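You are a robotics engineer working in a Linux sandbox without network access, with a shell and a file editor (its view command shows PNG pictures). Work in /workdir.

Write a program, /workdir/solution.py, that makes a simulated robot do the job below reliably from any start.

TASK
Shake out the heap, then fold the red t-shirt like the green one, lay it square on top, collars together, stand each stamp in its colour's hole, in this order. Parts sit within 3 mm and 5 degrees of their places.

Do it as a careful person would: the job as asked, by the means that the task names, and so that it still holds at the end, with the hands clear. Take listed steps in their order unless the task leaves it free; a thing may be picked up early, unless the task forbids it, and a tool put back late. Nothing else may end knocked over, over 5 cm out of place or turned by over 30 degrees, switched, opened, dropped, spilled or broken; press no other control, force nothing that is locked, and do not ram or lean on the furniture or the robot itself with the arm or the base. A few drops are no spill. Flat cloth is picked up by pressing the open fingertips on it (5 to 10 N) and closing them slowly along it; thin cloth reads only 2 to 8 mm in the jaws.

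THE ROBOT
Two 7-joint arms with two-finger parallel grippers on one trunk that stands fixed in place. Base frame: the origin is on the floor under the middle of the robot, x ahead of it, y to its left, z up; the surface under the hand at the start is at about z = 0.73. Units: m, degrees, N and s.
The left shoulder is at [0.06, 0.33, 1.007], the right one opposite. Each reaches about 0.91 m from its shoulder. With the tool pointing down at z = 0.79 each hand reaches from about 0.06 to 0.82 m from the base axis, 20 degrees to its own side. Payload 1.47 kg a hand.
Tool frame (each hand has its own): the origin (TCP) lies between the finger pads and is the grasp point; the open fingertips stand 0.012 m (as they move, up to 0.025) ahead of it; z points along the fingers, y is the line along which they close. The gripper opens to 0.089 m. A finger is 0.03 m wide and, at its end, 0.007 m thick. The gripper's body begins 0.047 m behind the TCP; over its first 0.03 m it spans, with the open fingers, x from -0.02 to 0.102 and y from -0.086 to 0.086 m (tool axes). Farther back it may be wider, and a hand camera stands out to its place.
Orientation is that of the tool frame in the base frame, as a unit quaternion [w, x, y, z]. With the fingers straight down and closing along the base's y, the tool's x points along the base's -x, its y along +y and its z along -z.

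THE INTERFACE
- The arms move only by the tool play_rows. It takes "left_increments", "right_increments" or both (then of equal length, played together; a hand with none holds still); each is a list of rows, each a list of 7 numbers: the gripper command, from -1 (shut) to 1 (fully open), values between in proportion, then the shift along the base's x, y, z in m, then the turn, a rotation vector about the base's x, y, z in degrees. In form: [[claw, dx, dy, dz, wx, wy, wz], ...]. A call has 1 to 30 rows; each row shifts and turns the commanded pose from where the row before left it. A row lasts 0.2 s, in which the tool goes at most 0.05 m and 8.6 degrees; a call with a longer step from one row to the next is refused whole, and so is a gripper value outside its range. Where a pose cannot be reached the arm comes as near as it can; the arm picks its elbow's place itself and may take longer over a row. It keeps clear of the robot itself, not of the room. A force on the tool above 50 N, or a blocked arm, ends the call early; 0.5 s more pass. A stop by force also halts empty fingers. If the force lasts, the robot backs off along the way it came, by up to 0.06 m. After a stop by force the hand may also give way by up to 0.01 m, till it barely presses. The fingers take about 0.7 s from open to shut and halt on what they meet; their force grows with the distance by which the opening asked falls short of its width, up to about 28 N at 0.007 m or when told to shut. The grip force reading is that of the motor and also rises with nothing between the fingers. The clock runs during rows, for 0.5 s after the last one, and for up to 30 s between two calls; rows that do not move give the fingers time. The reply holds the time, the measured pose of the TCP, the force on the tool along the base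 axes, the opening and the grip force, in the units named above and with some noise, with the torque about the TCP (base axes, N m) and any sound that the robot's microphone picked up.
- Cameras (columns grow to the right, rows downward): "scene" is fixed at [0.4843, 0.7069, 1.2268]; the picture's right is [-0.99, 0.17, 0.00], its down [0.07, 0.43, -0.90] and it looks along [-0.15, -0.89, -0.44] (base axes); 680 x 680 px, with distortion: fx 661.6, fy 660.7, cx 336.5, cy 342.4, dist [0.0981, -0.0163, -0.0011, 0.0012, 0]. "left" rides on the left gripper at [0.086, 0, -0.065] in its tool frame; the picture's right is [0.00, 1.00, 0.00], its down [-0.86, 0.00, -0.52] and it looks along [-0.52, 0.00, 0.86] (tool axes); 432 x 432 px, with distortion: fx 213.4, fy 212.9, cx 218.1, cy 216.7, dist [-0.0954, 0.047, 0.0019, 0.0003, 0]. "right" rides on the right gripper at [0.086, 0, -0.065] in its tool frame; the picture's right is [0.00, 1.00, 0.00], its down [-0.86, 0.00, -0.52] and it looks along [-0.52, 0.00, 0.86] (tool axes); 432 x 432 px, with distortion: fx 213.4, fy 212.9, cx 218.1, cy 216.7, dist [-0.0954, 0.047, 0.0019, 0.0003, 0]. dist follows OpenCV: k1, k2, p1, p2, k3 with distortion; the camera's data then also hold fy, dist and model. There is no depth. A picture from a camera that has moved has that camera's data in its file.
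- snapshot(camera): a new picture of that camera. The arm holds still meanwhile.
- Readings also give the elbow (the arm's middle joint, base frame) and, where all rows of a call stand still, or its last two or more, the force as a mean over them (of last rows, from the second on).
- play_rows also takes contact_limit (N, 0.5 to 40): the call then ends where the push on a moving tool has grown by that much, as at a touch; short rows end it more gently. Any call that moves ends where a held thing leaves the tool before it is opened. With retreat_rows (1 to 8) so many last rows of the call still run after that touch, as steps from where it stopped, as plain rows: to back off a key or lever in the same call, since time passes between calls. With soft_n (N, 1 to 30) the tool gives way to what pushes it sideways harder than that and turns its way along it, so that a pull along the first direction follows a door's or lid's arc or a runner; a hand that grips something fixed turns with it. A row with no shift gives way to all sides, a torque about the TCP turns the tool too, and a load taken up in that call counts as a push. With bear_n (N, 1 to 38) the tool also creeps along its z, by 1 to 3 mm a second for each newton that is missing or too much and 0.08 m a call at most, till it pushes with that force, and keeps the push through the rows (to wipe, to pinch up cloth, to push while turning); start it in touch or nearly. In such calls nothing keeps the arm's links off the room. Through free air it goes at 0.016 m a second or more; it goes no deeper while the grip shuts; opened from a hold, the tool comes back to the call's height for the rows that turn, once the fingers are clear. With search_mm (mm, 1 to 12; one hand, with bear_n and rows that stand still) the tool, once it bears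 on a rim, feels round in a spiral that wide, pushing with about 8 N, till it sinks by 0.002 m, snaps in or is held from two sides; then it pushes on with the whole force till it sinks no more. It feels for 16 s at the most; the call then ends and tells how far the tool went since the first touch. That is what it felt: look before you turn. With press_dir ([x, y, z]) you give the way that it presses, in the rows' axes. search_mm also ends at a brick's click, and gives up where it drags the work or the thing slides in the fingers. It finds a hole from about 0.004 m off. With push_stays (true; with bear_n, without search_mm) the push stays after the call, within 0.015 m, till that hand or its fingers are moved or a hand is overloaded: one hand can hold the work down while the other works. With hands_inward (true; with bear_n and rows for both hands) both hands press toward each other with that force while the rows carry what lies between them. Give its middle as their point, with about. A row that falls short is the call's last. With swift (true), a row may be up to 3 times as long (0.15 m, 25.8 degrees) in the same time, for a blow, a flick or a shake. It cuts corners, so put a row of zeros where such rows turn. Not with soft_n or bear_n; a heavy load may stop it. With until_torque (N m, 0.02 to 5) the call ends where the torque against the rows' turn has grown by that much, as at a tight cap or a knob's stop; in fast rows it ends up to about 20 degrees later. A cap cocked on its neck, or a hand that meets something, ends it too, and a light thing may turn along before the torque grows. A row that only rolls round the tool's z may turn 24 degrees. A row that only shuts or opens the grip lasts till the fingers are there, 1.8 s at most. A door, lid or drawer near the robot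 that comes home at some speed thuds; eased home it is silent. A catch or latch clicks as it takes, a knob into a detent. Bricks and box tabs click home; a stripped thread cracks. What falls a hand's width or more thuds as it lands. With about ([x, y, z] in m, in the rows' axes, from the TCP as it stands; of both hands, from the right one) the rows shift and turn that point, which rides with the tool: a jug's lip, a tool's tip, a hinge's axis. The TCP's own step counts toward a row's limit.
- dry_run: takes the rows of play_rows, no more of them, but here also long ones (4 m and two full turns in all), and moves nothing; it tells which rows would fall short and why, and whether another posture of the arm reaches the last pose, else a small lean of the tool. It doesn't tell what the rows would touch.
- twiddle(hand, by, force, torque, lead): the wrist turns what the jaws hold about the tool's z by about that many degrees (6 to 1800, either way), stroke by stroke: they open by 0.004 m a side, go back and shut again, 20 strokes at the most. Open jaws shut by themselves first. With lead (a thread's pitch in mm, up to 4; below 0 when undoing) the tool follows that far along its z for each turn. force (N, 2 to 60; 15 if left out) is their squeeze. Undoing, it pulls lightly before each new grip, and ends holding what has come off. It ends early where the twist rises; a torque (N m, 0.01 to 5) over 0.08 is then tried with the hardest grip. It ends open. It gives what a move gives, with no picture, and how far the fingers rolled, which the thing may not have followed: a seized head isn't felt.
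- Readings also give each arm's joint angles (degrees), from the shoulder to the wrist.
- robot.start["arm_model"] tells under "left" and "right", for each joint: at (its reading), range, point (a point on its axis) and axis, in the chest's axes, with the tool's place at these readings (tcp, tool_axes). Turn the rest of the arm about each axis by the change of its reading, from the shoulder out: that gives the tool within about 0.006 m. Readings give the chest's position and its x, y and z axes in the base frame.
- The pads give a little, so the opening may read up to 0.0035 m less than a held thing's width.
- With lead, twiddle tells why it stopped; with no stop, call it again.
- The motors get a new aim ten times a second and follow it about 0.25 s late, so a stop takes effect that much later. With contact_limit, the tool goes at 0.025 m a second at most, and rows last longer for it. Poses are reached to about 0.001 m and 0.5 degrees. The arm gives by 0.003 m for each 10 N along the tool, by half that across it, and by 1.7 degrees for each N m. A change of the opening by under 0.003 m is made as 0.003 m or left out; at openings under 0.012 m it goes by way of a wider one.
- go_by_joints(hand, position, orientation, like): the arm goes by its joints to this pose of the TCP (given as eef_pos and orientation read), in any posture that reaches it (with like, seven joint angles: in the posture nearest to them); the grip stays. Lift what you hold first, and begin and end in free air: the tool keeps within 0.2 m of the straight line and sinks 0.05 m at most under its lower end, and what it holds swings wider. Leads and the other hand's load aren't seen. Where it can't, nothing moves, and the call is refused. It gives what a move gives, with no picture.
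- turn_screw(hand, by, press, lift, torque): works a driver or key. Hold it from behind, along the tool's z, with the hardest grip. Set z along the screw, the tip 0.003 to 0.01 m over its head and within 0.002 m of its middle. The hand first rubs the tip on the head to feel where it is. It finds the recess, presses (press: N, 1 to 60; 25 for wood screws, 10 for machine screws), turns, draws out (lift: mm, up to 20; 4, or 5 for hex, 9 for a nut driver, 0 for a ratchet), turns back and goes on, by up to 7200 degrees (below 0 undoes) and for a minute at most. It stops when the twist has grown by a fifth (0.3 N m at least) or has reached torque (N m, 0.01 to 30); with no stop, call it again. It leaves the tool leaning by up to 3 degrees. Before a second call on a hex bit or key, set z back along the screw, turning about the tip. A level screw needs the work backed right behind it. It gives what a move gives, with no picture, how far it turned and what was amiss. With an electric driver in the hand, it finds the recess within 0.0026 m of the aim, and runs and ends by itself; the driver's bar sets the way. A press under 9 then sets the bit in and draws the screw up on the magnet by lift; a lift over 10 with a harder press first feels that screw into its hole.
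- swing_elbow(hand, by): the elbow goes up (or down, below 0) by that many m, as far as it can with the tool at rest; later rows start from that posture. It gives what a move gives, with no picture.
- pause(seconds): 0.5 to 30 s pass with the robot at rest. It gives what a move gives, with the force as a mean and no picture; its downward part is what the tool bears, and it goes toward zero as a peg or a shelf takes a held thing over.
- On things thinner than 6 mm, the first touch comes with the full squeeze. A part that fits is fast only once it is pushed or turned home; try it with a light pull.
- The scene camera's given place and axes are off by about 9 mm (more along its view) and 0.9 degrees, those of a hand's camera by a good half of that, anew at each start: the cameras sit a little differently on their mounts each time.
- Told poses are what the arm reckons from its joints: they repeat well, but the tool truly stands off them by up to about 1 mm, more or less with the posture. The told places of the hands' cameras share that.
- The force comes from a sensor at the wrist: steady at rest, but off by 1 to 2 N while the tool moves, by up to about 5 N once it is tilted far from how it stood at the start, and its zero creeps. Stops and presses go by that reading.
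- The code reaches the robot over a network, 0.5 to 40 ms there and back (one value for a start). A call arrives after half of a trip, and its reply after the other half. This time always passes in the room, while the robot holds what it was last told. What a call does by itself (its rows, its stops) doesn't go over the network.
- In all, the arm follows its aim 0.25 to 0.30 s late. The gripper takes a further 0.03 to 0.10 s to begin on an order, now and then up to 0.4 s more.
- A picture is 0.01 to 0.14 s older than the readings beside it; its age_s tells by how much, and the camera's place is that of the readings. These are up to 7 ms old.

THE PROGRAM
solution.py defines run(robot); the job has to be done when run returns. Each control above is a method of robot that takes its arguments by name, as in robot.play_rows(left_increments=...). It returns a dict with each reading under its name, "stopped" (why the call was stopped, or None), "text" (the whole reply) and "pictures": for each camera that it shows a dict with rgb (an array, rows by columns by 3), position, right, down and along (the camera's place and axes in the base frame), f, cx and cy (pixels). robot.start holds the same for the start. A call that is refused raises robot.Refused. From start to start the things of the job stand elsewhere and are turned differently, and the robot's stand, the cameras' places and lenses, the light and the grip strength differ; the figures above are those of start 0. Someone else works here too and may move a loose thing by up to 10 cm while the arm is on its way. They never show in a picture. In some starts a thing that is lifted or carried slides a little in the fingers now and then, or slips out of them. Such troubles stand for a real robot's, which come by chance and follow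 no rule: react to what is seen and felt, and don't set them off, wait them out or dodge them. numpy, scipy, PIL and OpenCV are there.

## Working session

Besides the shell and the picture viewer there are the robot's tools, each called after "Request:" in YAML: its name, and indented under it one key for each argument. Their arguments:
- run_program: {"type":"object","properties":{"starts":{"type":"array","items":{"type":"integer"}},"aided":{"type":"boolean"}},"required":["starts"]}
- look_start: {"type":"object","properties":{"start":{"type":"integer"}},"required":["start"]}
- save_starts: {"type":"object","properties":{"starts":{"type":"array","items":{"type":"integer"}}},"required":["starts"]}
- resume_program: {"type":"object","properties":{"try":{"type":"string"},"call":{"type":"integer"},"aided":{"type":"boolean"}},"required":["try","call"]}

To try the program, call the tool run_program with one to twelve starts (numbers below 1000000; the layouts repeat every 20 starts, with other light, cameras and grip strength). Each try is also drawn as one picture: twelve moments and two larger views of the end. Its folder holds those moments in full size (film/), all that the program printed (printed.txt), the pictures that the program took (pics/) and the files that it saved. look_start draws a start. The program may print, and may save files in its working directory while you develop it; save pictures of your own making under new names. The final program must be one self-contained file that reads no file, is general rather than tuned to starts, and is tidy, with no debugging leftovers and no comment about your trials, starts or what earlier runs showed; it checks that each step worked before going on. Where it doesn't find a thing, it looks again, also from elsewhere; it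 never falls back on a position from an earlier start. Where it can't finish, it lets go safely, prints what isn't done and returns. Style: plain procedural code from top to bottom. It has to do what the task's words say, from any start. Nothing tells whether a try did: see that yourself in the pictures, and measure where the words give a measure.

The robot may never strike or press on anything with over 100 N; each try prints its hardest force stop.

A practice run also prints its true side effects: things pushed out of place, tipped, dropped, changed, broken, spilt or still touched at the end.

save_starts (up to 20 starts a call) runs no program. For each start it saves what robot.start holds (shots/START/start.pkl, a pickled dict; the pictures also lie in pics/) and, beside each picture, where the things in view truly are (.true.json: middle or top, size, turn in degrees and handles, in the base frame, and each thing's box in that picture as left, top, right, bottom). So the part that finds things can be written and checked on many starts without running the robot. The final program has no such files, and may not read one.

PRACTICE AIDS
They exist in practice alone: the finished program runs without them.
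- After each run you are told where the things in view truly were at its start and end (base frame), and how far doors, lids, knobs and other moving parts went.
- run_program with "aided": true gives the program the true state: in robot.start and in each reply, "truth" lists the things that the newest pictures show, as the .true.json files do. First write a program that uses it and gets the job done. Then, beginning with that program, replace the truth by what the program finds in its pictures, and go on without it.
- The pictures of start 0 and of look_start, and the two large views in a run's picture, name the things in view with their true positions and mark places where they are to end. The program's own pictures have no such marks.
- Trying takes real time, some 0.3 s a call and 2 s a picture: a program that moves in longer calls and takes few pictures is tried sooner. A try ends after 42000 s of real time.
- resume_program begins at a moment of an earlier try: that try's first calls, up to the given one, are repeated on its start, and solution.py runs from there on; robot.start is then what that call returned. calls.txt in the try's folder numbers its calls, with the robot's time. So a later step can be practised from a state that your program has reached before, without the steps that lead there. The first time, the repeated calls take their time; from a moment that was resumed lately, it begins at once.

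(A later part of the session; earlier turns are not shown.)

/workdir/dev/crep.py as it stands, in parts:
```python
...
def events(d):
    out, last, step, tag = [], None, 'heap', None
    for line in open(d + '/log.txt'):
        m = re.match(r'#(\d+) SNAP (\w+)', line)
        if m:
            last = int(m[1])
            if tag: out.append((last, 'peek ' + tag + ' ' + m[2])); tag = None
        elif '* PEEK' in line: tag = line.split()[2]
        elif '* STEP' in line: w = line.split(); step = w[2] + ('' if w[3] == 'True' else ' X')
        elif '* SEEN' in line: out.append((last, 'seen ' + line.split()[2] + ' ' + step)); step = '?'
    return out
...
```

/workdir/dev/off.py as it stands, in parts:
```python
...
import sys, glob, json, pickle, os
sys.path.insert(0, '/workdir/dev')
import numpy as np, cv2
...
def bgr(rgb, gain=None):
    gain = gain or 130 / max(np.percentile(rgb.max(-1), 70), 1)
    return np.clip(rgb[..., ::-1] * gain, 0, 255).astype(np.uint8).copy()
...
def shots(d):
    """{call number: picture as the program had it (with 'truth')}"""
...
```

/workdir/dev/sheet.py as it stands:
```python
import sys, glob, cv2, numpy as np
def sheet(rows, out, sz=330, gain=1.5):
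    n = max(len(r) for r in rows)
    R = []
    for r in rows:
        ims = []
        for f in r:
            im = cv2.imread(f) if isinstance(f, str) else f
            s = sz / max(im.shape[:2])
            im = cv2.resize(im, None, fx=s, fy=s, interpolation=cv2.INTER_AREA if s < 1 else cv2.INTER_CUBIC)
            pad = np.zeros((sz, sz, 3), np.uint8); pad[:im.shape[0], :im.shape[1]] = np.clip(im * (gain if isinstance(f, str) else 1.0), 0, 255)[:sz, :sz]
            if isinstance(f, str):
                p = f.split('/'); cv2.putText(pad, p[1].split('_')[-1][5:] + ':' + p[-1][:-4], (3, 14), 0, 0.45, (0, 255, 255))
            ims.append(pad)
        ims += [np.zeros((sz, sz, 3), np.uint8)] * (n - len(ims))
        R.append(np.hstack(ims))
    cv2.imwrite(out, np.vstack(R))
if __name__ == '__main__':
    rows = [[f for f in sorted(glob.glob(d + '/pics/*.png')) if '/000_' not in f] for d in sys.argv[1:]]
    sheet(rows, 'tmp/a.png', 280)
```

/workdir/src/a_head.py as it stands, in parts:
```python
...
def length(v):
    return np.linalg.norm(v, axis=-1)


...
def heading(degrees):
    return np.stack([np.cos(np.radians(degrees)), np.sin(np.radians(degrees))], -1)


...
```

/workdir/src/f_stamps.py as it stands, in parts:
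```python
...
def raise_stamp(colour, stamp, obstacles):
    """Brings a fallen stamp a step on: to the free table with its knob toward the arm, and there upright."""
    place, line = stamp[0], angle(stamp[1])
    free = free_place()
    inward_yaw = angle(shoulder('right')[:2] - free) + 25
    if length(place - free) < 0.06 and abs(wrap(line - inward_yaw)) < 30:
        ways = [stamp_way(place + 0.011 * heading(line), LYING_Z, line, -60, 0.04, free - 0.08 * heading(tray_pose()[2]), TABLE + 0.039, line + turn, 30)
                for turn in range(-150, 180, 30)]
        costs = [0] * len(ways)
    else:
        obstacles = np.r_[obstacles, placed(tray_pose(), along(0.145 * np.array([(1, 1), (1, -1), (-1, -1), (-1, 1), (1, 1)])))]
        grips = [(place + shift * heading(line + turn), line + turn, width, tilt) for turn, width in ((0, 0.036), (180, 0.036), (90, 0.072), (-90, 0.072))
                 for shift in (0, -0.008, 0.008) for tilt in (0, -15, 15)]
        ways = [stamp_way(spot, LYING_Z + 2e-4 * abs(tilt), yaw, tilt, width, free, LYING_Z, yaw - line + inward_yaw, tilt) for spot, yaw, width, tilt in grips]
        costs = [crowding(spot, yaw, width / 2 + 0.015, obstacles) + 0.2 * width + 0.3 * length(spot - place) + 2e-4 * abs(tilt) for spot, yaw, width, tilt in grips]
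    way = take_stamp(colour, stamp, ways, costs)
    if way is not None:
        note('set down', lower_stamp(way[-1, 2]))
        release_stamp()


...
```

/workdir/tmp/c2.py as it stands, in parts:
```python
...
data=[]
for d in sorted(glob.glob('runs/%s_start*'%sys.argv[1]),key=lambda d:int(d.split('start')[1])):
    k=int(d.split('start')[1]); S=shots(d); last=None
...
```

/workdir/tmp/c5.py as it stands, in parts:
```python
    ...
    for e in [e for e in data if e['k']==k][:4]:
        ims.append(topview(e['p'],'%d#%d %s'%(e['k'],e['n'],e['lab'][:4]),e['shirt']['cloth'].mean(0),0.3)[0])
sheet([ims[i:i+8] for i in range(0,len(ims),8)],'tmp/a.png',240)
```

```bash
cd /workdir && for k in 8; do awk '/\* stamps/{f=1} f' runs/011_start$k/log.txt | grep -v "\* look\|\* match\|SNAP\|go_by_joints" | grep -B1 -A0 "\*\|>" | cut -c1-230 | grep -v "^--" | head -150; done
```

```text
  * stamps ['purple', 'blue', 'green', 'yellow', 'orange', 'red'] {'purple': (array([ 0.568 , -0.1705]), array([0., 0., 1.])), 'blue': (array([ 0.5585, -0.2749]), array([0., 0., 1.])), 'green': (array([ 0.6685, -0.227 ]), array([0
   > stops so far: 1
#239 play_rows n=10 t=438.4 dt=2.6 real=2 | r [ 0.3908 -0.1283  0.8397] w=0.0888 F=[0.1, -0.1, 0.3] J=[125, 40, -95, 140, 50, 56, -6]
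   > stops so far: 1
#241 play_rows n=26 t=444.2 dt=5.8 real=4 | r [ 0.3908 -0.1288  0.8396] w=0.0888 F=[0.1, -0.2, 0.2] J=[120, 70, -99, 138, 70, 81, 162]
   > stops so far: 1
  * sight in 0.0059 [array([ 0.3917, -0.129 ]), array([ 0.3902, -0.1286])]
#243 play_rows n=8 t=446.4 dt=2.2 real=1 | r [ 0.5198 -0.2696  1.1204] w=0.0888 F=[-0.1, 0.2, 0.0] J=[81, 43, -110, 91, 41, 103, 156]
   > stops so far: 1
  * stamp purple (array([ 0.568 , -0.1705]), array([0., 0., 1.])) 0.0383 [  0.568   -0.1705   0.86   135.     -16.9706  16.9706   0.044 ] [  0.2533  -0.1288   0.786  180.0741 -24.      -0.031    0.044 ] [  79.   47. -112.   90.   
   > stops so far: 1
#245 play_rows n=9 t=454.3 dt=2.4 real=2 | r [ 0.5681 -0.1701  0.832 ] w=0.0445 F=[0.6, 0.0, 0.6] J=[59, 60, -73, 93, 67, 96, 20]
   > stops so far: 1
  * close look (array([ 0.5701, -0.1733]), array([0., 0., 1.]))
#247 play_rows n=4 t=457.2 dt=2.9 real=2 | r [ 0.57   -0.1731  0.7821] w=0.0445 F=[0.9, -0.1, 0.9] J=[58, 64, -69, 93, 71, 93, 18]
   > stops so far: 1
#248 play_rows n=1 t=458.4 dt=1.2 real=1 | r [ 0.5698 -0.1727  0.7819] w=0.0221 F=[0.6, 0.1, 0.4] J=[57, 64, -69, 93, 70, 93, 18]
   > stops so far: 1
#249 play_rows n=21 t=463.2 dt=4.8 real=5 | r [ 0.2524 -0.128   0.8597] w=0.0216 F=[-0.2, -0.3, -0.1] J=[136, 48, -106, 144, 49, 89, -5]
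   > stops so far: 1
  * hole [ 0.2533 -0.1288] [ 0.2534 -0.1284]
#251 play_rows n=3 t=464.4 dt=1.2 real=1 | r [ 0.2527 -0.1276  0.8161] w=0.0216 F=[0.2, -0.6, 0.2] J=[131, 47, -97, 146, 54, 83, -7]
   > stops so far: 1
  * off [-0.0007  0.0008]
#252 play_rows n=1 t=465.2 dt=0.8 real=1 | r [ 0.2538 -0.1281  0.8159] w=0.0216 F=[-0.1, -0.4, 0.0] J=[131, 47, -97, 146, 54, 83, -7]
   > stops so far: 1
#253 play_rows n=1 t=465.9 dt=0.7 real=1 | r [ 0.2537 -0.1281  0.8159] w=0.0216 F=[0.1, -0.4, 0.0] J=[131, 47, -97, 146, 54, 83, -7]
   > stops so far: 1
#254 play_rows n=8 t=467.4 dt=1.5 real=2 | r [ 0.2534 -0.1278  0.8027] w=0.0216 F=[-0.2, -0.8, 1.0] J=[129, 47, -94, 146, 56, 81, -8]
   > stops so far: 1
   > stopped in row 5 (right hand): the force on the tool changed by as much as was asked; the commanded pose now lies on the row's line, as far along as the tool got
  * depth 0.0167
#255 play_rows n=6 t=473.9 dt=6.5 real=8 | r [ 0.2556 -0.127   0.7851] w=0.0216 F=[-0.1, -0.6, 0.5] J=[125, 47, -89, 145, 58, 79, -9]
   > the right tool went since the first touch: [0.0019, 0.0012, -0.0176]
   > stops so far: 1
   > stopped in row 6 (right hand): it sank and bears again, or is held from two sides; the commanded pose is now the measured one
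  * depth -0.0009
#256 play_rows n=8 t=476.5 dt=2.6 real=3 | r [ 0.2557 -0.127   0.8599] w=0.0375 F=[0.1, -0.7, -0.2] J=[135, 47, -106, 143, 48, 89, -5]
   > stops so far: 1
#257 play_rows n=10 t=479.2 dt=2.7 real=2 | r [ 0.5199 -0.2712  1.1205] w=0.0888 F=[-0.2, -0.5, 0.3] J=[92, 24, -103, 93, 24, 93, -11]
   > stops so far: 1
   > stops so far: 1
#259 play_rows n=7 t=482.9 dt=2.0 real=1 | r [ 0.3128 -0.1646  1.0889] w=0.0888 F=[0.2, 0.2, 0.4] J=[136, 72, -146, 135, 47, 100, -49]
   > stops so far: 1
#261 play_rows n=6 t=485.5 dt=2.6 real=2 | r [ 0.5191 -0.2693  1.1196] w=0.0888 F=[-0.1, -0.1, -0.1] J=[89, 30, -105, 93, 29, 95, -48]
   > stops so far: 1
   > stops so far: 1
#263 play_rows n=4 t=489.2 dt=1.3 real=1 | r [ 0.5406 -0.2664  1.0647] w=0.0888 F=[0.1, 0.3, 0.2] J=[102, 39, -115, 114, 42, 73, -31]
   > stops so far: 1
#265 play_rows n=3 t=490.4 dt=1.2 real=1 | r [ 0.5207 -0.2695  1.1197] w=0.0888 F=[0.1, -0.1, -0.5] J=[88, 30, -105, 92, 29, 96, -23]
   > stops so far: 1
  * stamps ['blue', 'green', 'yellow', 'orange', 'red'] {'blue': (array([ 0.5575, -0.2749]), array([0., 0., 1.])), 'green': (array([ 0.6676, -0.2267]), array([0., 0., 1.])), 'yellow': (array([ 0.6235, -0.3866]), array([0., 0., 1.]
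  * stamp blue (array([ 0.5575, -0.2749]), array([0., 0., 1.])) 0.0324 [  0.5575  -0.2749   0.86   210.     -20.7846 -12.       0.044 ] [  0.2969  -0.1286   0.786  180.1973 -23.9999  -0.0826   0.044 ] [  87.   33. -106.   92.   32
   > stops so far: 1
#267 play_rows n=9 t=496.5 dt=2.4 real=2 | r [ 0.5582 -0.2746  0.832 ] w=0.0445 F=[-0.4, -0.7, -0.2] J=[58, 57, -68, 92, 37, 86, -47]
   > stops so far: 1
  * close look (array([ 0.5487, -0.2786]), array([0., 0., 1.]))
#269 play_rows n=4 t=499.5 dt=3.0 real=2 | r [ 0.5495 -0.2784  0.7822] w=0.0445 F=[-0.3, -0.5, -0.5] J=[58, 60, -65, 96, 40, 81, -48]
   > stops so far: 1
#270 play_rows n=1 t=500.7 dt=1.2 real=1 | r [ 0.5494 -0.2783  0.7821] w=0.0213 F=[-0.5, -0.5, -0.2] J=[58, 60, -65, 96, 40, 81, -48]
   > stops so far: 1
#271 play_rows n=23 t=505.9 dt=5.2 real=5 | r [ 0.2962 -0.128   0.86  ] w=0.0213 F=[0.0, -0.3, -0.2] J=[124, 40, -99, 137, 45, 85, -5]
   > stops so far: 1
  * hole [ 0.2969 -0.1286] [ 0.2982 -0.1282]
#273 play_rows n=3 t=507.1 dt=1.2 real=1 | r [ 0.2977 -0.128   0.8167] w=0.0213 F=[0.0, -0.6, -0.2] J=[118, 40, -90, 139, 49, 78, -6]
   > stops so far: 1
  * off [-0.0005  0.0002]
#274 play_rows n=1 t=507.9 dt=0.8 real=1 | r [ 0.299  -0.1281  0.8165] w=0.0213 F=[0.1, -0.6, -0.1] J=[118, 40, -90, 138, 49, 79, -7]
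   > stops so far: 1
#275 play_rows n=1 t=508.7 dt=0.8 real=1 | r [ 0.299  -0.1282  0.8165] w=0.0213 F=[-0.1, -0.5, 0.1] J=[118, 40, -90, 138, 49, 79, -7]
   > stops so far: 1
#276 play_rows n=8 t=510.1 dt=1.4 real=1 | r [ 0.2984 -0.1287  0.8053] w=0.0213 F=[0.1, -0.9, 0.7] J=[116, 41, -87, 139, 50, 78, -8]
   > stops so far: 1
   > stopped in row 4 (right hand): the force on the tool changed by as much as was asked; the commanded pose now lies on the row's line, as far along as the tool got
  * depth 0.0193
#277 play_rows n=6 t=527.0 dt=16.9 real=20 | r [ 0.2926 -0.1283  0.8046] w=0.0213 F=[-0.2, -4.9, 9.9] J=[118, 39, -88, 140, 50, 76, -6]
   > the right tool went since the first touch: [-0.0062, 0.0, -0.0003]
   > stops so far: 1
  * depth 0.0186
#278 play_rows n=21 t=531.8 dt=4.8 real=5 | r [ 0.5464 -0.277   0.8574] w=0.0213 F=[-0.4, -0.4, -0.7] J=[59, 52, -68, 94, 33, 87, -46]
   > stops so far: 1
#279 play_rows n=1 t=532.6 dt=0.8 real=1 | r [ 0.5469 -0.277   0.8092] w=0.0213 F=[-0.7, -0.7, -0.8] J=[58, 55, -64, 96, 35, 82, -46]
   > stops so far: 1
#280 play_rows n=8 t=534.7 dt=2.1 real=2 | r [ 0.5465 -0.2781  0.7829] w=0.0213 F=[-0.5, -1.0, -0.1] J=[57, 58, -63, 96, 37, 80, -47]
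   > stops so far: 1
   > stopped in row 8 (right hand): the force on the tool changed by as much as was asked; the commanded pose now lies on the row's line, as far along as the tool got
#281 play_rows n=8 t=537.0 dt=2.3 real=2 | r [ 0.5468 -0.2762  0.8603] w=0.0372 F=[-0.7, -0.7, -0.4] J=[59, 52, -68, 93, 32, 87, -46]
   > stops so far: 1
#282 play_rows n=7 t=539.0 dt=2.0 real=1 | r [ 0.5197 -0.2685  1.1203] w=0.0888 F=[-0.1, 0.2, 0.1] J=[91, 27, -104, 93, 26, 94, -43]
   > stops so far: 1
   > stops so far: 1
#284 play_rows n=7 t=542.0 dt=1.9 real=1 | r [ 0.3114 -0.1646  1.0885] w=0.0888 F=[0.2, 0.5, 0.4] J=[136, 73, -146, 135, 47, 101, -49]
   > stops so far: 1
#286 play_rows n=6 t=543.9 dt=1.9 real=1 | r [ 0.5204 -0.2693  1.1205] w=0.0888 F=[0.3, 0.1, -0.1] J=[88, 30, -105, 92, 29, 96, -49]
   > stops so far: 1
   > stops so far: 1
#288 play_rows n=4 t=546.8 dt=1.4 real=1 | r [ 0.5403 -0.2666  1.0646] w=0.0888 F=[0.1, 0.1, 0.1] J=[102, 39, -115, 114, 42, 73, -31]
   > stops so far: 1
#290 play_rows n=3 t=548.0 dt=1.2 real=1 | r [ 0.5197 -0.2689  1.1201] w=0.0888 F=[0.0, 0.4, -0.1] J=[89, 30, -105, 92, 29, 95, -23]
   > stops so far: 1
  * stamps ['blue', 'green', 'yellow', 'orange', 'red'] {'blue': (array([ 0.5541, -0.2728]), array([0., 0., 1.])), 'green': (array([ 0.6677, -0.2266]), array([0., 0., 1.])), 'yellow': (array([ 0.6235, -0.3865]), array([0., 0., 1.]
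  * stamp blue (array([ 0.5541, -0.2728]), array([0., 0., 1.])) 0.0328 [  0.5541  -0.2728   0.86   210.     -20.7846 -12.       0.044 ] [  0.2969  -0.1284   0.786  180.15   -23.9999  -0.0628   0.044 ] [  87.   33. -106.   92.   32
   > stops so far: 1
#292 play_rows n=9 t=553.9 dt=2.4 real=2 | r [ 0.5543 -0.2727  0.8318] w=0.044 F=[-0.4, -0.7, -0.5] J=[59, 57, -68, 92, 37, 86, -47]
   > stops so far: 1
  * close look (array([ 0.55  , -0.2753]), array([0., 0., 1.]))
#294 play_rows n=4 t=556.9 dt=3.0 real=2 | r [ 0.5497 -0.2755  0.7817] w=0.044 F=[-0.6, -0.9, -0.3] J=[58, 60, -65, 95, 40, 81, -48]
   > stops so far: 1
#295 play_rows n=1 t=558.1 dt=1.2 real=1 | r [ 0.5497 -0.2755  0.7816] w=0.0216 F=[-0.3, -0.7, -0.5] J=[58, 60, -65, 95, 40, 81, -48]
   > stops so far: 1
#296 play_rows n=23 t=560.5 dt=2.4 real=2 | r [ 0.5533 -0.0708  0.86  ] w=0.0 F=[-0.5, -0.9, -0.7] J=[60, 61, -62, 66, 42, 102, -24]
   > stops so far: 1
   > stopped in row 10 (right hand): the held thing left the tool; the commanded pose is now the measured one
#297 play_rows n=8 t=563.5 dt=3.0 real=2 | r [ 0.52   -0.2694  1.1197] w=0.0888 F=[-0.2, -0.2, 0.1] J=[91, 26, -104, 93, 26, 94, -43]
   > stops so far: 1
   > stops so far: 1
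#299 play_rows n=7 t=567.4 dt=2.0 real=1 | r [ 0.3101 -0.1644  1.0889] w=0.0888 F=[0.3, 0.3, 0.4] J=[136, 72, -146, 135, 47, 101, -49]
   > stops so far: 1
#301 play_rows n=6 t=569.2 dt=1.8 real=1 | r [ 0.52   -0.2692  1.121 ] w=0.0888 F=[0.0, 0.4, 0.1] J=[89, 29, -104, 92, 28, 95, -49]
   > stops so far: 1
   > stops so far: 1
#303 play_rows n=4 t=572.1 dt=1.4 real=1 | r [ 0.5399 -0.2673  1.0646] w=0.0888 F=[-0.1, 0.2, 0.0] J=[102, 39, -115, 114, 42, 73, -31]
   > stops so far: 1
#305 play_rows n=3 t=573.3 dt=1.2 real=1 | r [ 0.5198 -0.269   1.1199] w=0.0888 F=[0.2, 0.3, 0.0] J=[89, 31, -105, 92, 30, 95, -23]
   > stops so far: 1
   > stops so far: 1
#307 play_rows n=9 t=577.1 dt=2.4 real=2 | r [ 0.5123 -0.117   0.8446] w=0.0888 F=[0.1, 0.2, 0.3] J=[103, 47, -83, 129, 69, 49, -46]
   > stops so far: 1
#309 play_rows n=8 t=579.3 dt=2.2 real=2 | r [ 0.5196 -0.2694  1.1196] w=0.0885 F=[0.1, 0.1, -0.1] J=[89, 30, -105, 93, 29, 95, -41]
   > stops so far: 1
  * stamps ['blue', 'green', 'yellow', 'orange', 'red'] {'blue': (array([ 0.5717, -0.0904]), array([0.5511, 0.8344, 0.    ])), 'green': (array([ 0.6675, -0.2268]), array([0., 0., 1.])), 'yellow': (array([ 0.6237, -0.3866]), array(
  * stamp green (array([ 0.6675, -0.2268]), array([0., 0., 1.])) 0.0406 [  0.6675  -0.2268   0.86   225.      -8.4853  -8.4853   0.044 ] [  0.343   -0.1281   0.786  180.1761 -11.9999  -0.0369   0.044 ] [  87.   33. -106.   92.   3
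   > stops so far: 1
#311 play_rows n=10 t=585.2 dt=2.6 real=2 | r [ 0.6675 -0.2263  0.8321] w=0.044 F=[-0.4, -0.3, 0.0] J=[47, 64, -63, 70, 45, 84, -56]
   > stops so far: 1
  * close look (array([ 0.6685, -0.2264]), array([0., 0., 1.]))
#313 play_rows n=4 t=588.1 dt=2.9 real=2 | r [ 0.6684 -0.2267  0.7822] w=0.044 F=[-0.3, -0.4, -0.3] J=[46, 67, -60, 71, 46, 79, -56]
   > stops so far: 1
#314 play_rows n=1 t=589.2 dt=1.1 real=1 | r [ 0.6685 -0.2268  0.7824] w=0.0221 F=[-0.4, -0.4, -0.1] J=[46, 67, -60, 71, 46, 78, -56]
   > stops so far: 1
#315 play_rows n=22 t=590.8 dt=1.6 real=1 | r [ 0.6474 -0.1762  0.8598] w=0.0 F=[-0.2, -0.9, -0.6] J=[52, 60, -63, 71, 42, 86, -51]
   > stops so far: 1
   > stopped in row 5 (right hand): the held thing left the tool; the commanded pose is now the measured one
#316 play_rows n=8 t=593.0 dt=2.2 real=2 | r [ 0.5188 -0.2714  1.1189] w=0.0888 F=[0.2, -0.5, 0.0] J=[91, 27, -104, 93, 26, 94, -58]
   > stops so far: 1
   > stops so far: 1
#318 play_rows n=7 t=596.1 dt=2.0 real=1 | r [ 0.3107 -0.1645  1.089 ] w=0.0888 F=[0.5, 0.4, 0.3] J=[136, 72, -146, 135, 47, 101, -49]
   > stops so far: 1
#320 play_rows n=6 t=598.8 dt=2.7 real=2 | r [ 0.5193 -0.2686  1.1196] w=0.0888 F=[0.1, -0.1, 0.1] J=[89, 30, -105, 93, 29, 95, -48]
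   > stops so far: 1
```

```bash
cd /workdir && cat > tmp/s14.py <<'EOF'
import sys,re; sys.path.insert(0,'/workdir/dev')
from off import *
run=sys.argv[1]; ims=[]
num=lambda s:[float(v) for v in re.findall(r'-?\d+\.?\d*(?:e-?\d+)?',s)]
for d in sorted(glob.glob('runs/%s_start*'%run),key=lambda d:int(d.split('start')[1])):
    k=int(d.split('start')[1]); S=shots(d); out=None; last=None
    for line in open(d+'/log.txt'):
        m=re.match(r'#(\d+) SNAP',line)
        if m: last=int(m[1])
        if line.startswith('  * stamp '):
            if out: print(out)
            colour=line.split()[2]; v=num(line); far=np.array(v[:2]); up=v[4]; way=v[6:13]
            tilt=np.dot(way[4:6],heading(way[3])); out='%2d %-6s %s tilt %3.0f yaw %4.0f'%(k,colour,'up ' if up else 'lie',tilt,way[3])
        elif line.startswith('  * close look'):
            p=S[last]; t=[t for n,t in p['truth'].items() if n.startswith(colour) and 'stamp' in n]
            if 'None' in line: out+=' close None'; err=np.ones(2)
            elif t:
                c=np.array((t[0].get('centre') or t[0].get('middle') or t[0].get('top'))[:2]); err=np.array(num(line)[:2])-c
                out+=' #%d far %4.1f close %4.1f'%(last,1000*length(far-c),1000*length(err))
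            if length(err)>0.003:
                im=bgr(p['rgb']); cv2.putText(im,'%d#%d %s'%(k,last,colour),(3,24),0,0.85,(0,255,255),2); ims.append(im)
        elif out and line.startswith('  * depth'): out+=' depth %.1f'%(1000*num(line)[0])
        elif out and 'left the tool' in line: out+=' SLIP'
        elif out and 'since the first touch' in line: out+=' '+str(np.round(1000*np.array(num(line)[:2]),1))
        elif out and 'set down' in line: out+=' set %.1f'%(1000*num(line)[0])
    if out: print(out)
print(t)
if ims: sheet([ims[i:i+5] for i in range(0,min(len(ims),15),5)],'tmp/a.png',380)
EOF
python3 tmp/s14.py 011 | cut -c1-200
```

```text
 0 purple up  tilt  24 yaw  150 #195 far  2.9 close  2.3 depth -1.0
 0 blue   up  tilt  12 yaw  240 #208 far  2.9 close  2.9 depth -1.1
 0 green  up  tilt  24 yaw  120 #221 far  3.8 close  0.8 depth -0.6
 0 yellow up  tilt  12 yaw  225 #234 far  3.1 close  2.6 depth 0.5
 0 orange up  tilt   0 yaw  195 #247 far  3.3 close  2.0 depth -0.5
 0 red    up  tilt   0 yaw  195 #260 far  3.8 close  2.7 depth -0.7
 1 purple up  tilt  24 yaw  150 #242 far  1.3 close  0.5 SLIP
 1 purple up  tilt  24 yaw  210 #257 far  1.8 close  2.7 depth -0.6
 1 blue   up  tilt  12 yaw  240 #270 far  0.9 close  1.4 depth -0.3
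 1 green  up  tilt  12 yaw  210 #283 far  1.9 close  0.8 depth -0.2
 1 yellow up  tilt  24 yaw  255 #296 far  1.4 close  1.1 SLIP
 1 orange up  tilt  12 yaw   90 #315 far  1.3 close  2.2 depth 17.5 [1.3 2.6] depth 2.4
 1 red    up  tilt   0 yaw  180 #341 far  1.5 close  0.5 depth -0.6
 1 yellow lie tilt   0 yaw  114 #354 far  2.8 close  3.1 SLIP
 1 yellow lie tilt   0 yaw  114 #373 far  2.5 close  3.1 set 1.4
 1 yellow lie tilt -60 yaw -104 #399 far  1.8 close  1.3 set 3.5
 1 yellow up  tilt  24 yaw  150 #421 far  3.7 close 21.7
 1 yellow up  tilt  24 yaw  150 #437 far  3.4 close 21.8
 1 yellow up  tilt  24 yaw  150 #453 far  3.4 close 21.7
 1 yellow up  tilt  24 yaw  150 #469 far  2.9 close 22.0
 1 yellow up  tilt  24 yaw  150 #485 far  3.5 close 20.9
 1 yellow up  tilt  24 yaw  150 #501 far  3.4 close 21.4
 1 yellow up  tilt  24 yaw  150 #517 far  3.7 close 21.7
 1 yellow up  tilt  24 yaw  150 #533 far  4.1 close 21.0
 1 yellow up  tilt  24 yaw  150 #549 far  3.3 close 21.3
 1 yellow up  tilt  24 yaw  150 #565 far  3.8 close 21.1
 2 purple up  tilt  24 yaw  135 #204 far  1.3 close  2.3 depth 16.7 [0.2 6.2] depth 0.0
 2 blue   up  tilt  24 yaw  150 #226 far  1.1 close  1.7 depth -0.2
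 2 green  up  tilt  24 yaw  135 #239 far  1.8 close  0.9 depth 0.0
 2 yellow up  tilt  12 yaw  120 #252 far  0.5 close  2.2 depth 18.0 [-6.4  1.3] depth 0.2
 2 orange up  tilt   0 yaw  195 #274 far  1.7 close  0.5 depth 0.2
 2 red    up  tilt   0 yaw  195 #287 far  0.4 close  0.0 depth 0.1
 3 purple up  tilt  24 yaw  150 #233 far  1.8 close  2.6 depth 0.4
 3 blue   up  tilt  24 yaw  135 #246 far  1.6 close  4.2 depth 19.3 [ 2.8 -1.2] depth 1.4
 3 green  up  tilt  24 yaw  105 #268 far  1.9 close  7.5 depth 19.0 [-7.1  0.2] depth 0.6
 3 yellow up  tilt   0 yaw  240 #290 far  1.0 close  1.2 depth 1.0
 3 orange up  tilt   0 yaw  195 #303 far  0.8 close  0.4 depth 0.9
 3 red    up  tilt   0 yaw  195 #316 far  1.2 close  0.1 depth 0.7
 4 purple up  tilt   0 yaw  255 #246 far  1.5 close  1.4 depth -0.2
 4 blue   up  tilt  24 yaw  150 #259 far  1.8 close  1.6 depth -0.1
 4 green  up  tilt  12 yaw  210 #272 far  1.8 close  0.9 depth 0.3
 4 yellow up  tilt   0 yaw  240 #285 far  1.6 close  1.1 depth 0.2
 4 orange up  tilt   0 yaw  195 #298 far  1.3 close  1.1 depth -0.1
 4 red    up  tilt   0 yaw  195 #311 far  1.9 close  1.4 depth -0.1
 5 purple up  tilt  12 yaw  240 #240 far  1.5 close  0.8 depth 0.3
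 5 blue   up  tilt  12 yaw  240 #253 far  0.9 close  0.5 depth 0.4
 5 green  up  tilt  12 yaw  225 #266 far  0.7 close  0.4 depth 0.5
 5 yellow up  tilt  12 yaw  210 #279 far  1.3 close  0.6 depth 0.6
 5 orange up  tilt   0 yaw  195 #292 far  1.5 close  1.4 depth 0.4
 5 red    up  tilt   0 yaw  195 #305 far  1.4 close  1.4 depth -0.1
 6 purple up  tilt  24 yaw  225 #240 far  2.0 close  3.0 depth 10.8 depth 0.2
 6 blue   up  tilt  24 yaw  150 #262 far  2.3 close  1.3 depth 0.1
 6 green  up  tilt  12 yaw  210 #275 far  2.0 close  0.9 depth -0.1
 6 yellow up  tilt   0 yaw  240 #288 far  1.5 close  0.3 depth 0.2
 6 orange up  tilt   0 yaw  180 #301 far  2.0 close  0.6 depth 0.2
 6 red    up  tilt   0 yaw  195 #314 far  1.5 close  0.7 depth 0.2
 7 purple up  tilt  24 yaw  225 #244 far  1.9 close  3.2 depth 17.7 [ 1.3 -2.8] depth 3.6
 7 blue   up  tilt  12 yaw  240 #266 far  2.2 close  1.4 depth -0.3
 7 green  up  tilt  24 yaw  120 #279 far  1.9 close  2.4 depth 0.6
 7 yellow up  tilt  12 yaw  240 #292 far  1.2 close  1.5 depth 0.4
 7 orange up  tilt   0 yaw  195 #305 far  2.2 close  0.5 depth -0.4
 7 red    up  tilt   0 yaw  195 #318 far  1.2 close  0.5 depth -0.2
 8 purple up  tilt  24 yaw  135 #246 far  1.1 close  4.5 depth 16.7 [1.9 1.2] depth -0.9
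 8 blue   up  tilt  24 yaw  210 #268 far  1.0 close 10.4 depth 19.3 [-6.2  0. ] depth 18.6
 8 blue   up  tilt  24 yaw  210 #293 far  1.2 close  6.0 SLIP
 8 green  up  tilt  12 yaw  225 #312 far  0.9 close  1.6 SLIP
 8 yellow up  tilt   0 yaw  240 #335 far  0.7 close  1.5 depth -0.7
 8 orange up  tilt  24 yaw  150 #348 far  1.0 close  5.6 depth 17.7 [0.5 2.4] depth 0.3
 8 red    up  tilt   0 yaw  195 #378 far  1.1 close  2.0 depth -0.7
 8 blue   lie tilt -15 yaw  237 #391 far  2.6 close  3.3 set 2.9
 8 blue   lie tilt -60 yaw -115 #422 far  1.5 close  2.2 set 0.3
 8 green  lie tilt   0 yaw   87 #448 far  3.8 close  1.0 set 1.5
 8 green  lie tilt -60 yaw -117 #475 far  1.6 close  2.0 set 32.2
 8 green  up  tilt  24 yaw  165 close None
 8 blue   up  tilt -12 yaw  315 #517 far  4.8 close  2.0
 8 blue   up  tilt  24 yaw  180 #534 far  5.0 close 16.3
 8 blue   up  tilt  24 yaw  180 #550 far  5.2 close 16.3
 8 blue   up  tilt  24 yaw  180 #566 far  4.7 close 16.6
 8 green  up  tilt  24 yaw  165 close None
 8 green  up  tilt  24 yaw  165 close None
 9 purple up  tilt  24 yaw  225 #195 far  1.2 close  3.7 depth 0.1
 9 blue   up  tilt  12 yaw  240 #208 far  1.2 close  1.7 SLIP
 9 green  up  tilt  24 yaw  105 close None
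 9 green  up  tilt  24 yaw  105 #243 far  1.6 close 36.3
 9 green  up  tilt  24 yaw  105 #259 far  1.8 close 34.0
 9 green  up  tilt  24 yaw  105 #275 far  2.0 close 35.4
 9 yellow up  tilt  12 yaw  210 #291 far  0.8 close  1.5 depth -0.1
 9 orange up  tilt  12 yaw   90 #304 far  1.9 close  1.6 depth 0.1
 9 red    up  tilt   0 yaw  195 #317 far  1.4 close  1.8 depth 0.2
 9 blue   lie tilt  15 yaw -251 #330 far  3.2 close  4.4 set 3.4
 9 blue   lie tilt -60 yaw -117 #356 far  3.0 close  2.3 set -2.2
 9 blue   up  tilt  24 yaw  180 #378 far  1.4 close  0.0 depth 1.0
 9 green  up  tilt  12 yaw  210 #391 far  1.2 close  2.0 depth 0.1
10 purple up  tilt  24 yaw  135 #234 far  2.7 close  4.1 SLIP
10 blue   up  tilt  24 yaw  225 #253 far  2.9 close  3.1 depth 17.5 [1.9 2. ] depth -0.1
10 green  up  tilt  12 yaw  210 #279 far  1.9 close  0.9 depth 5.6 depth 5.6
10 yellow up  tilt   0 yaw  240 #305 far  2.1 close  0.4 depth 0.3
10 orange up  tilt   0 yaw  195 #318 far  2.6 close  1.0 SLIP
10 red    up  tilt  12 yaw  165 #341 far  1.9 close  1.9 depth 15.5 depth 0.4
10 purple lie tilt   0 yaw  -74 #371 far  2.5 close  2.1 set -0.2
10 purple lie tilt -60 yaw -115 #401 far  0.6 close  1.0 set -0.4
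10 purple up  tilt  24 yaw  195 #427 far  1.7 close  1.5 depth 17.5 [-2.7  1.2] depth -0.2
10 orange lie tilt   0 yaw  -54 #453 far  3.1 close  1.7 set 0.7
10 orange lie tilt -60 yaw -114 #479 far  0.6 close  0.3 set 0.7
10 orange up  tilt  24 yaw  150 #501 far  2.1 close  4.0 depth -0.4
13 purple up  tilt  24 yaw  180 #250 far  0.4 close  1.5 depth 13.3 depth -0.6
13 blue   up  tilt  24 yaw  180 #272 far  2.3 close  2.1 depth 18.1 [-3.4  0. ] depth 0.0
13 green  up  tilt  12 yaw  180 #294 far  1.8 close  1.1 depth -0.5
13 yellow up  tilt   0 yaw  240 #307 far  1.4 close  1.3 depth -0.6
13 orange up  tilt   0 yaw  180 #320 far  1.1 close  0.0 depth 0.1
13 red    up  tilt   0 yaw  180 #333 far  1.3 close  0.5 depth -0.1
[{'name': 'red peg stamp', 'centre': [0.674, -0.532, 0.758], 'size': [0.022, 0.022, 0.056], 'yaw': -102.0, 'tilt': 0, 'foot_top_z': [0.73, 0.786]}]
```

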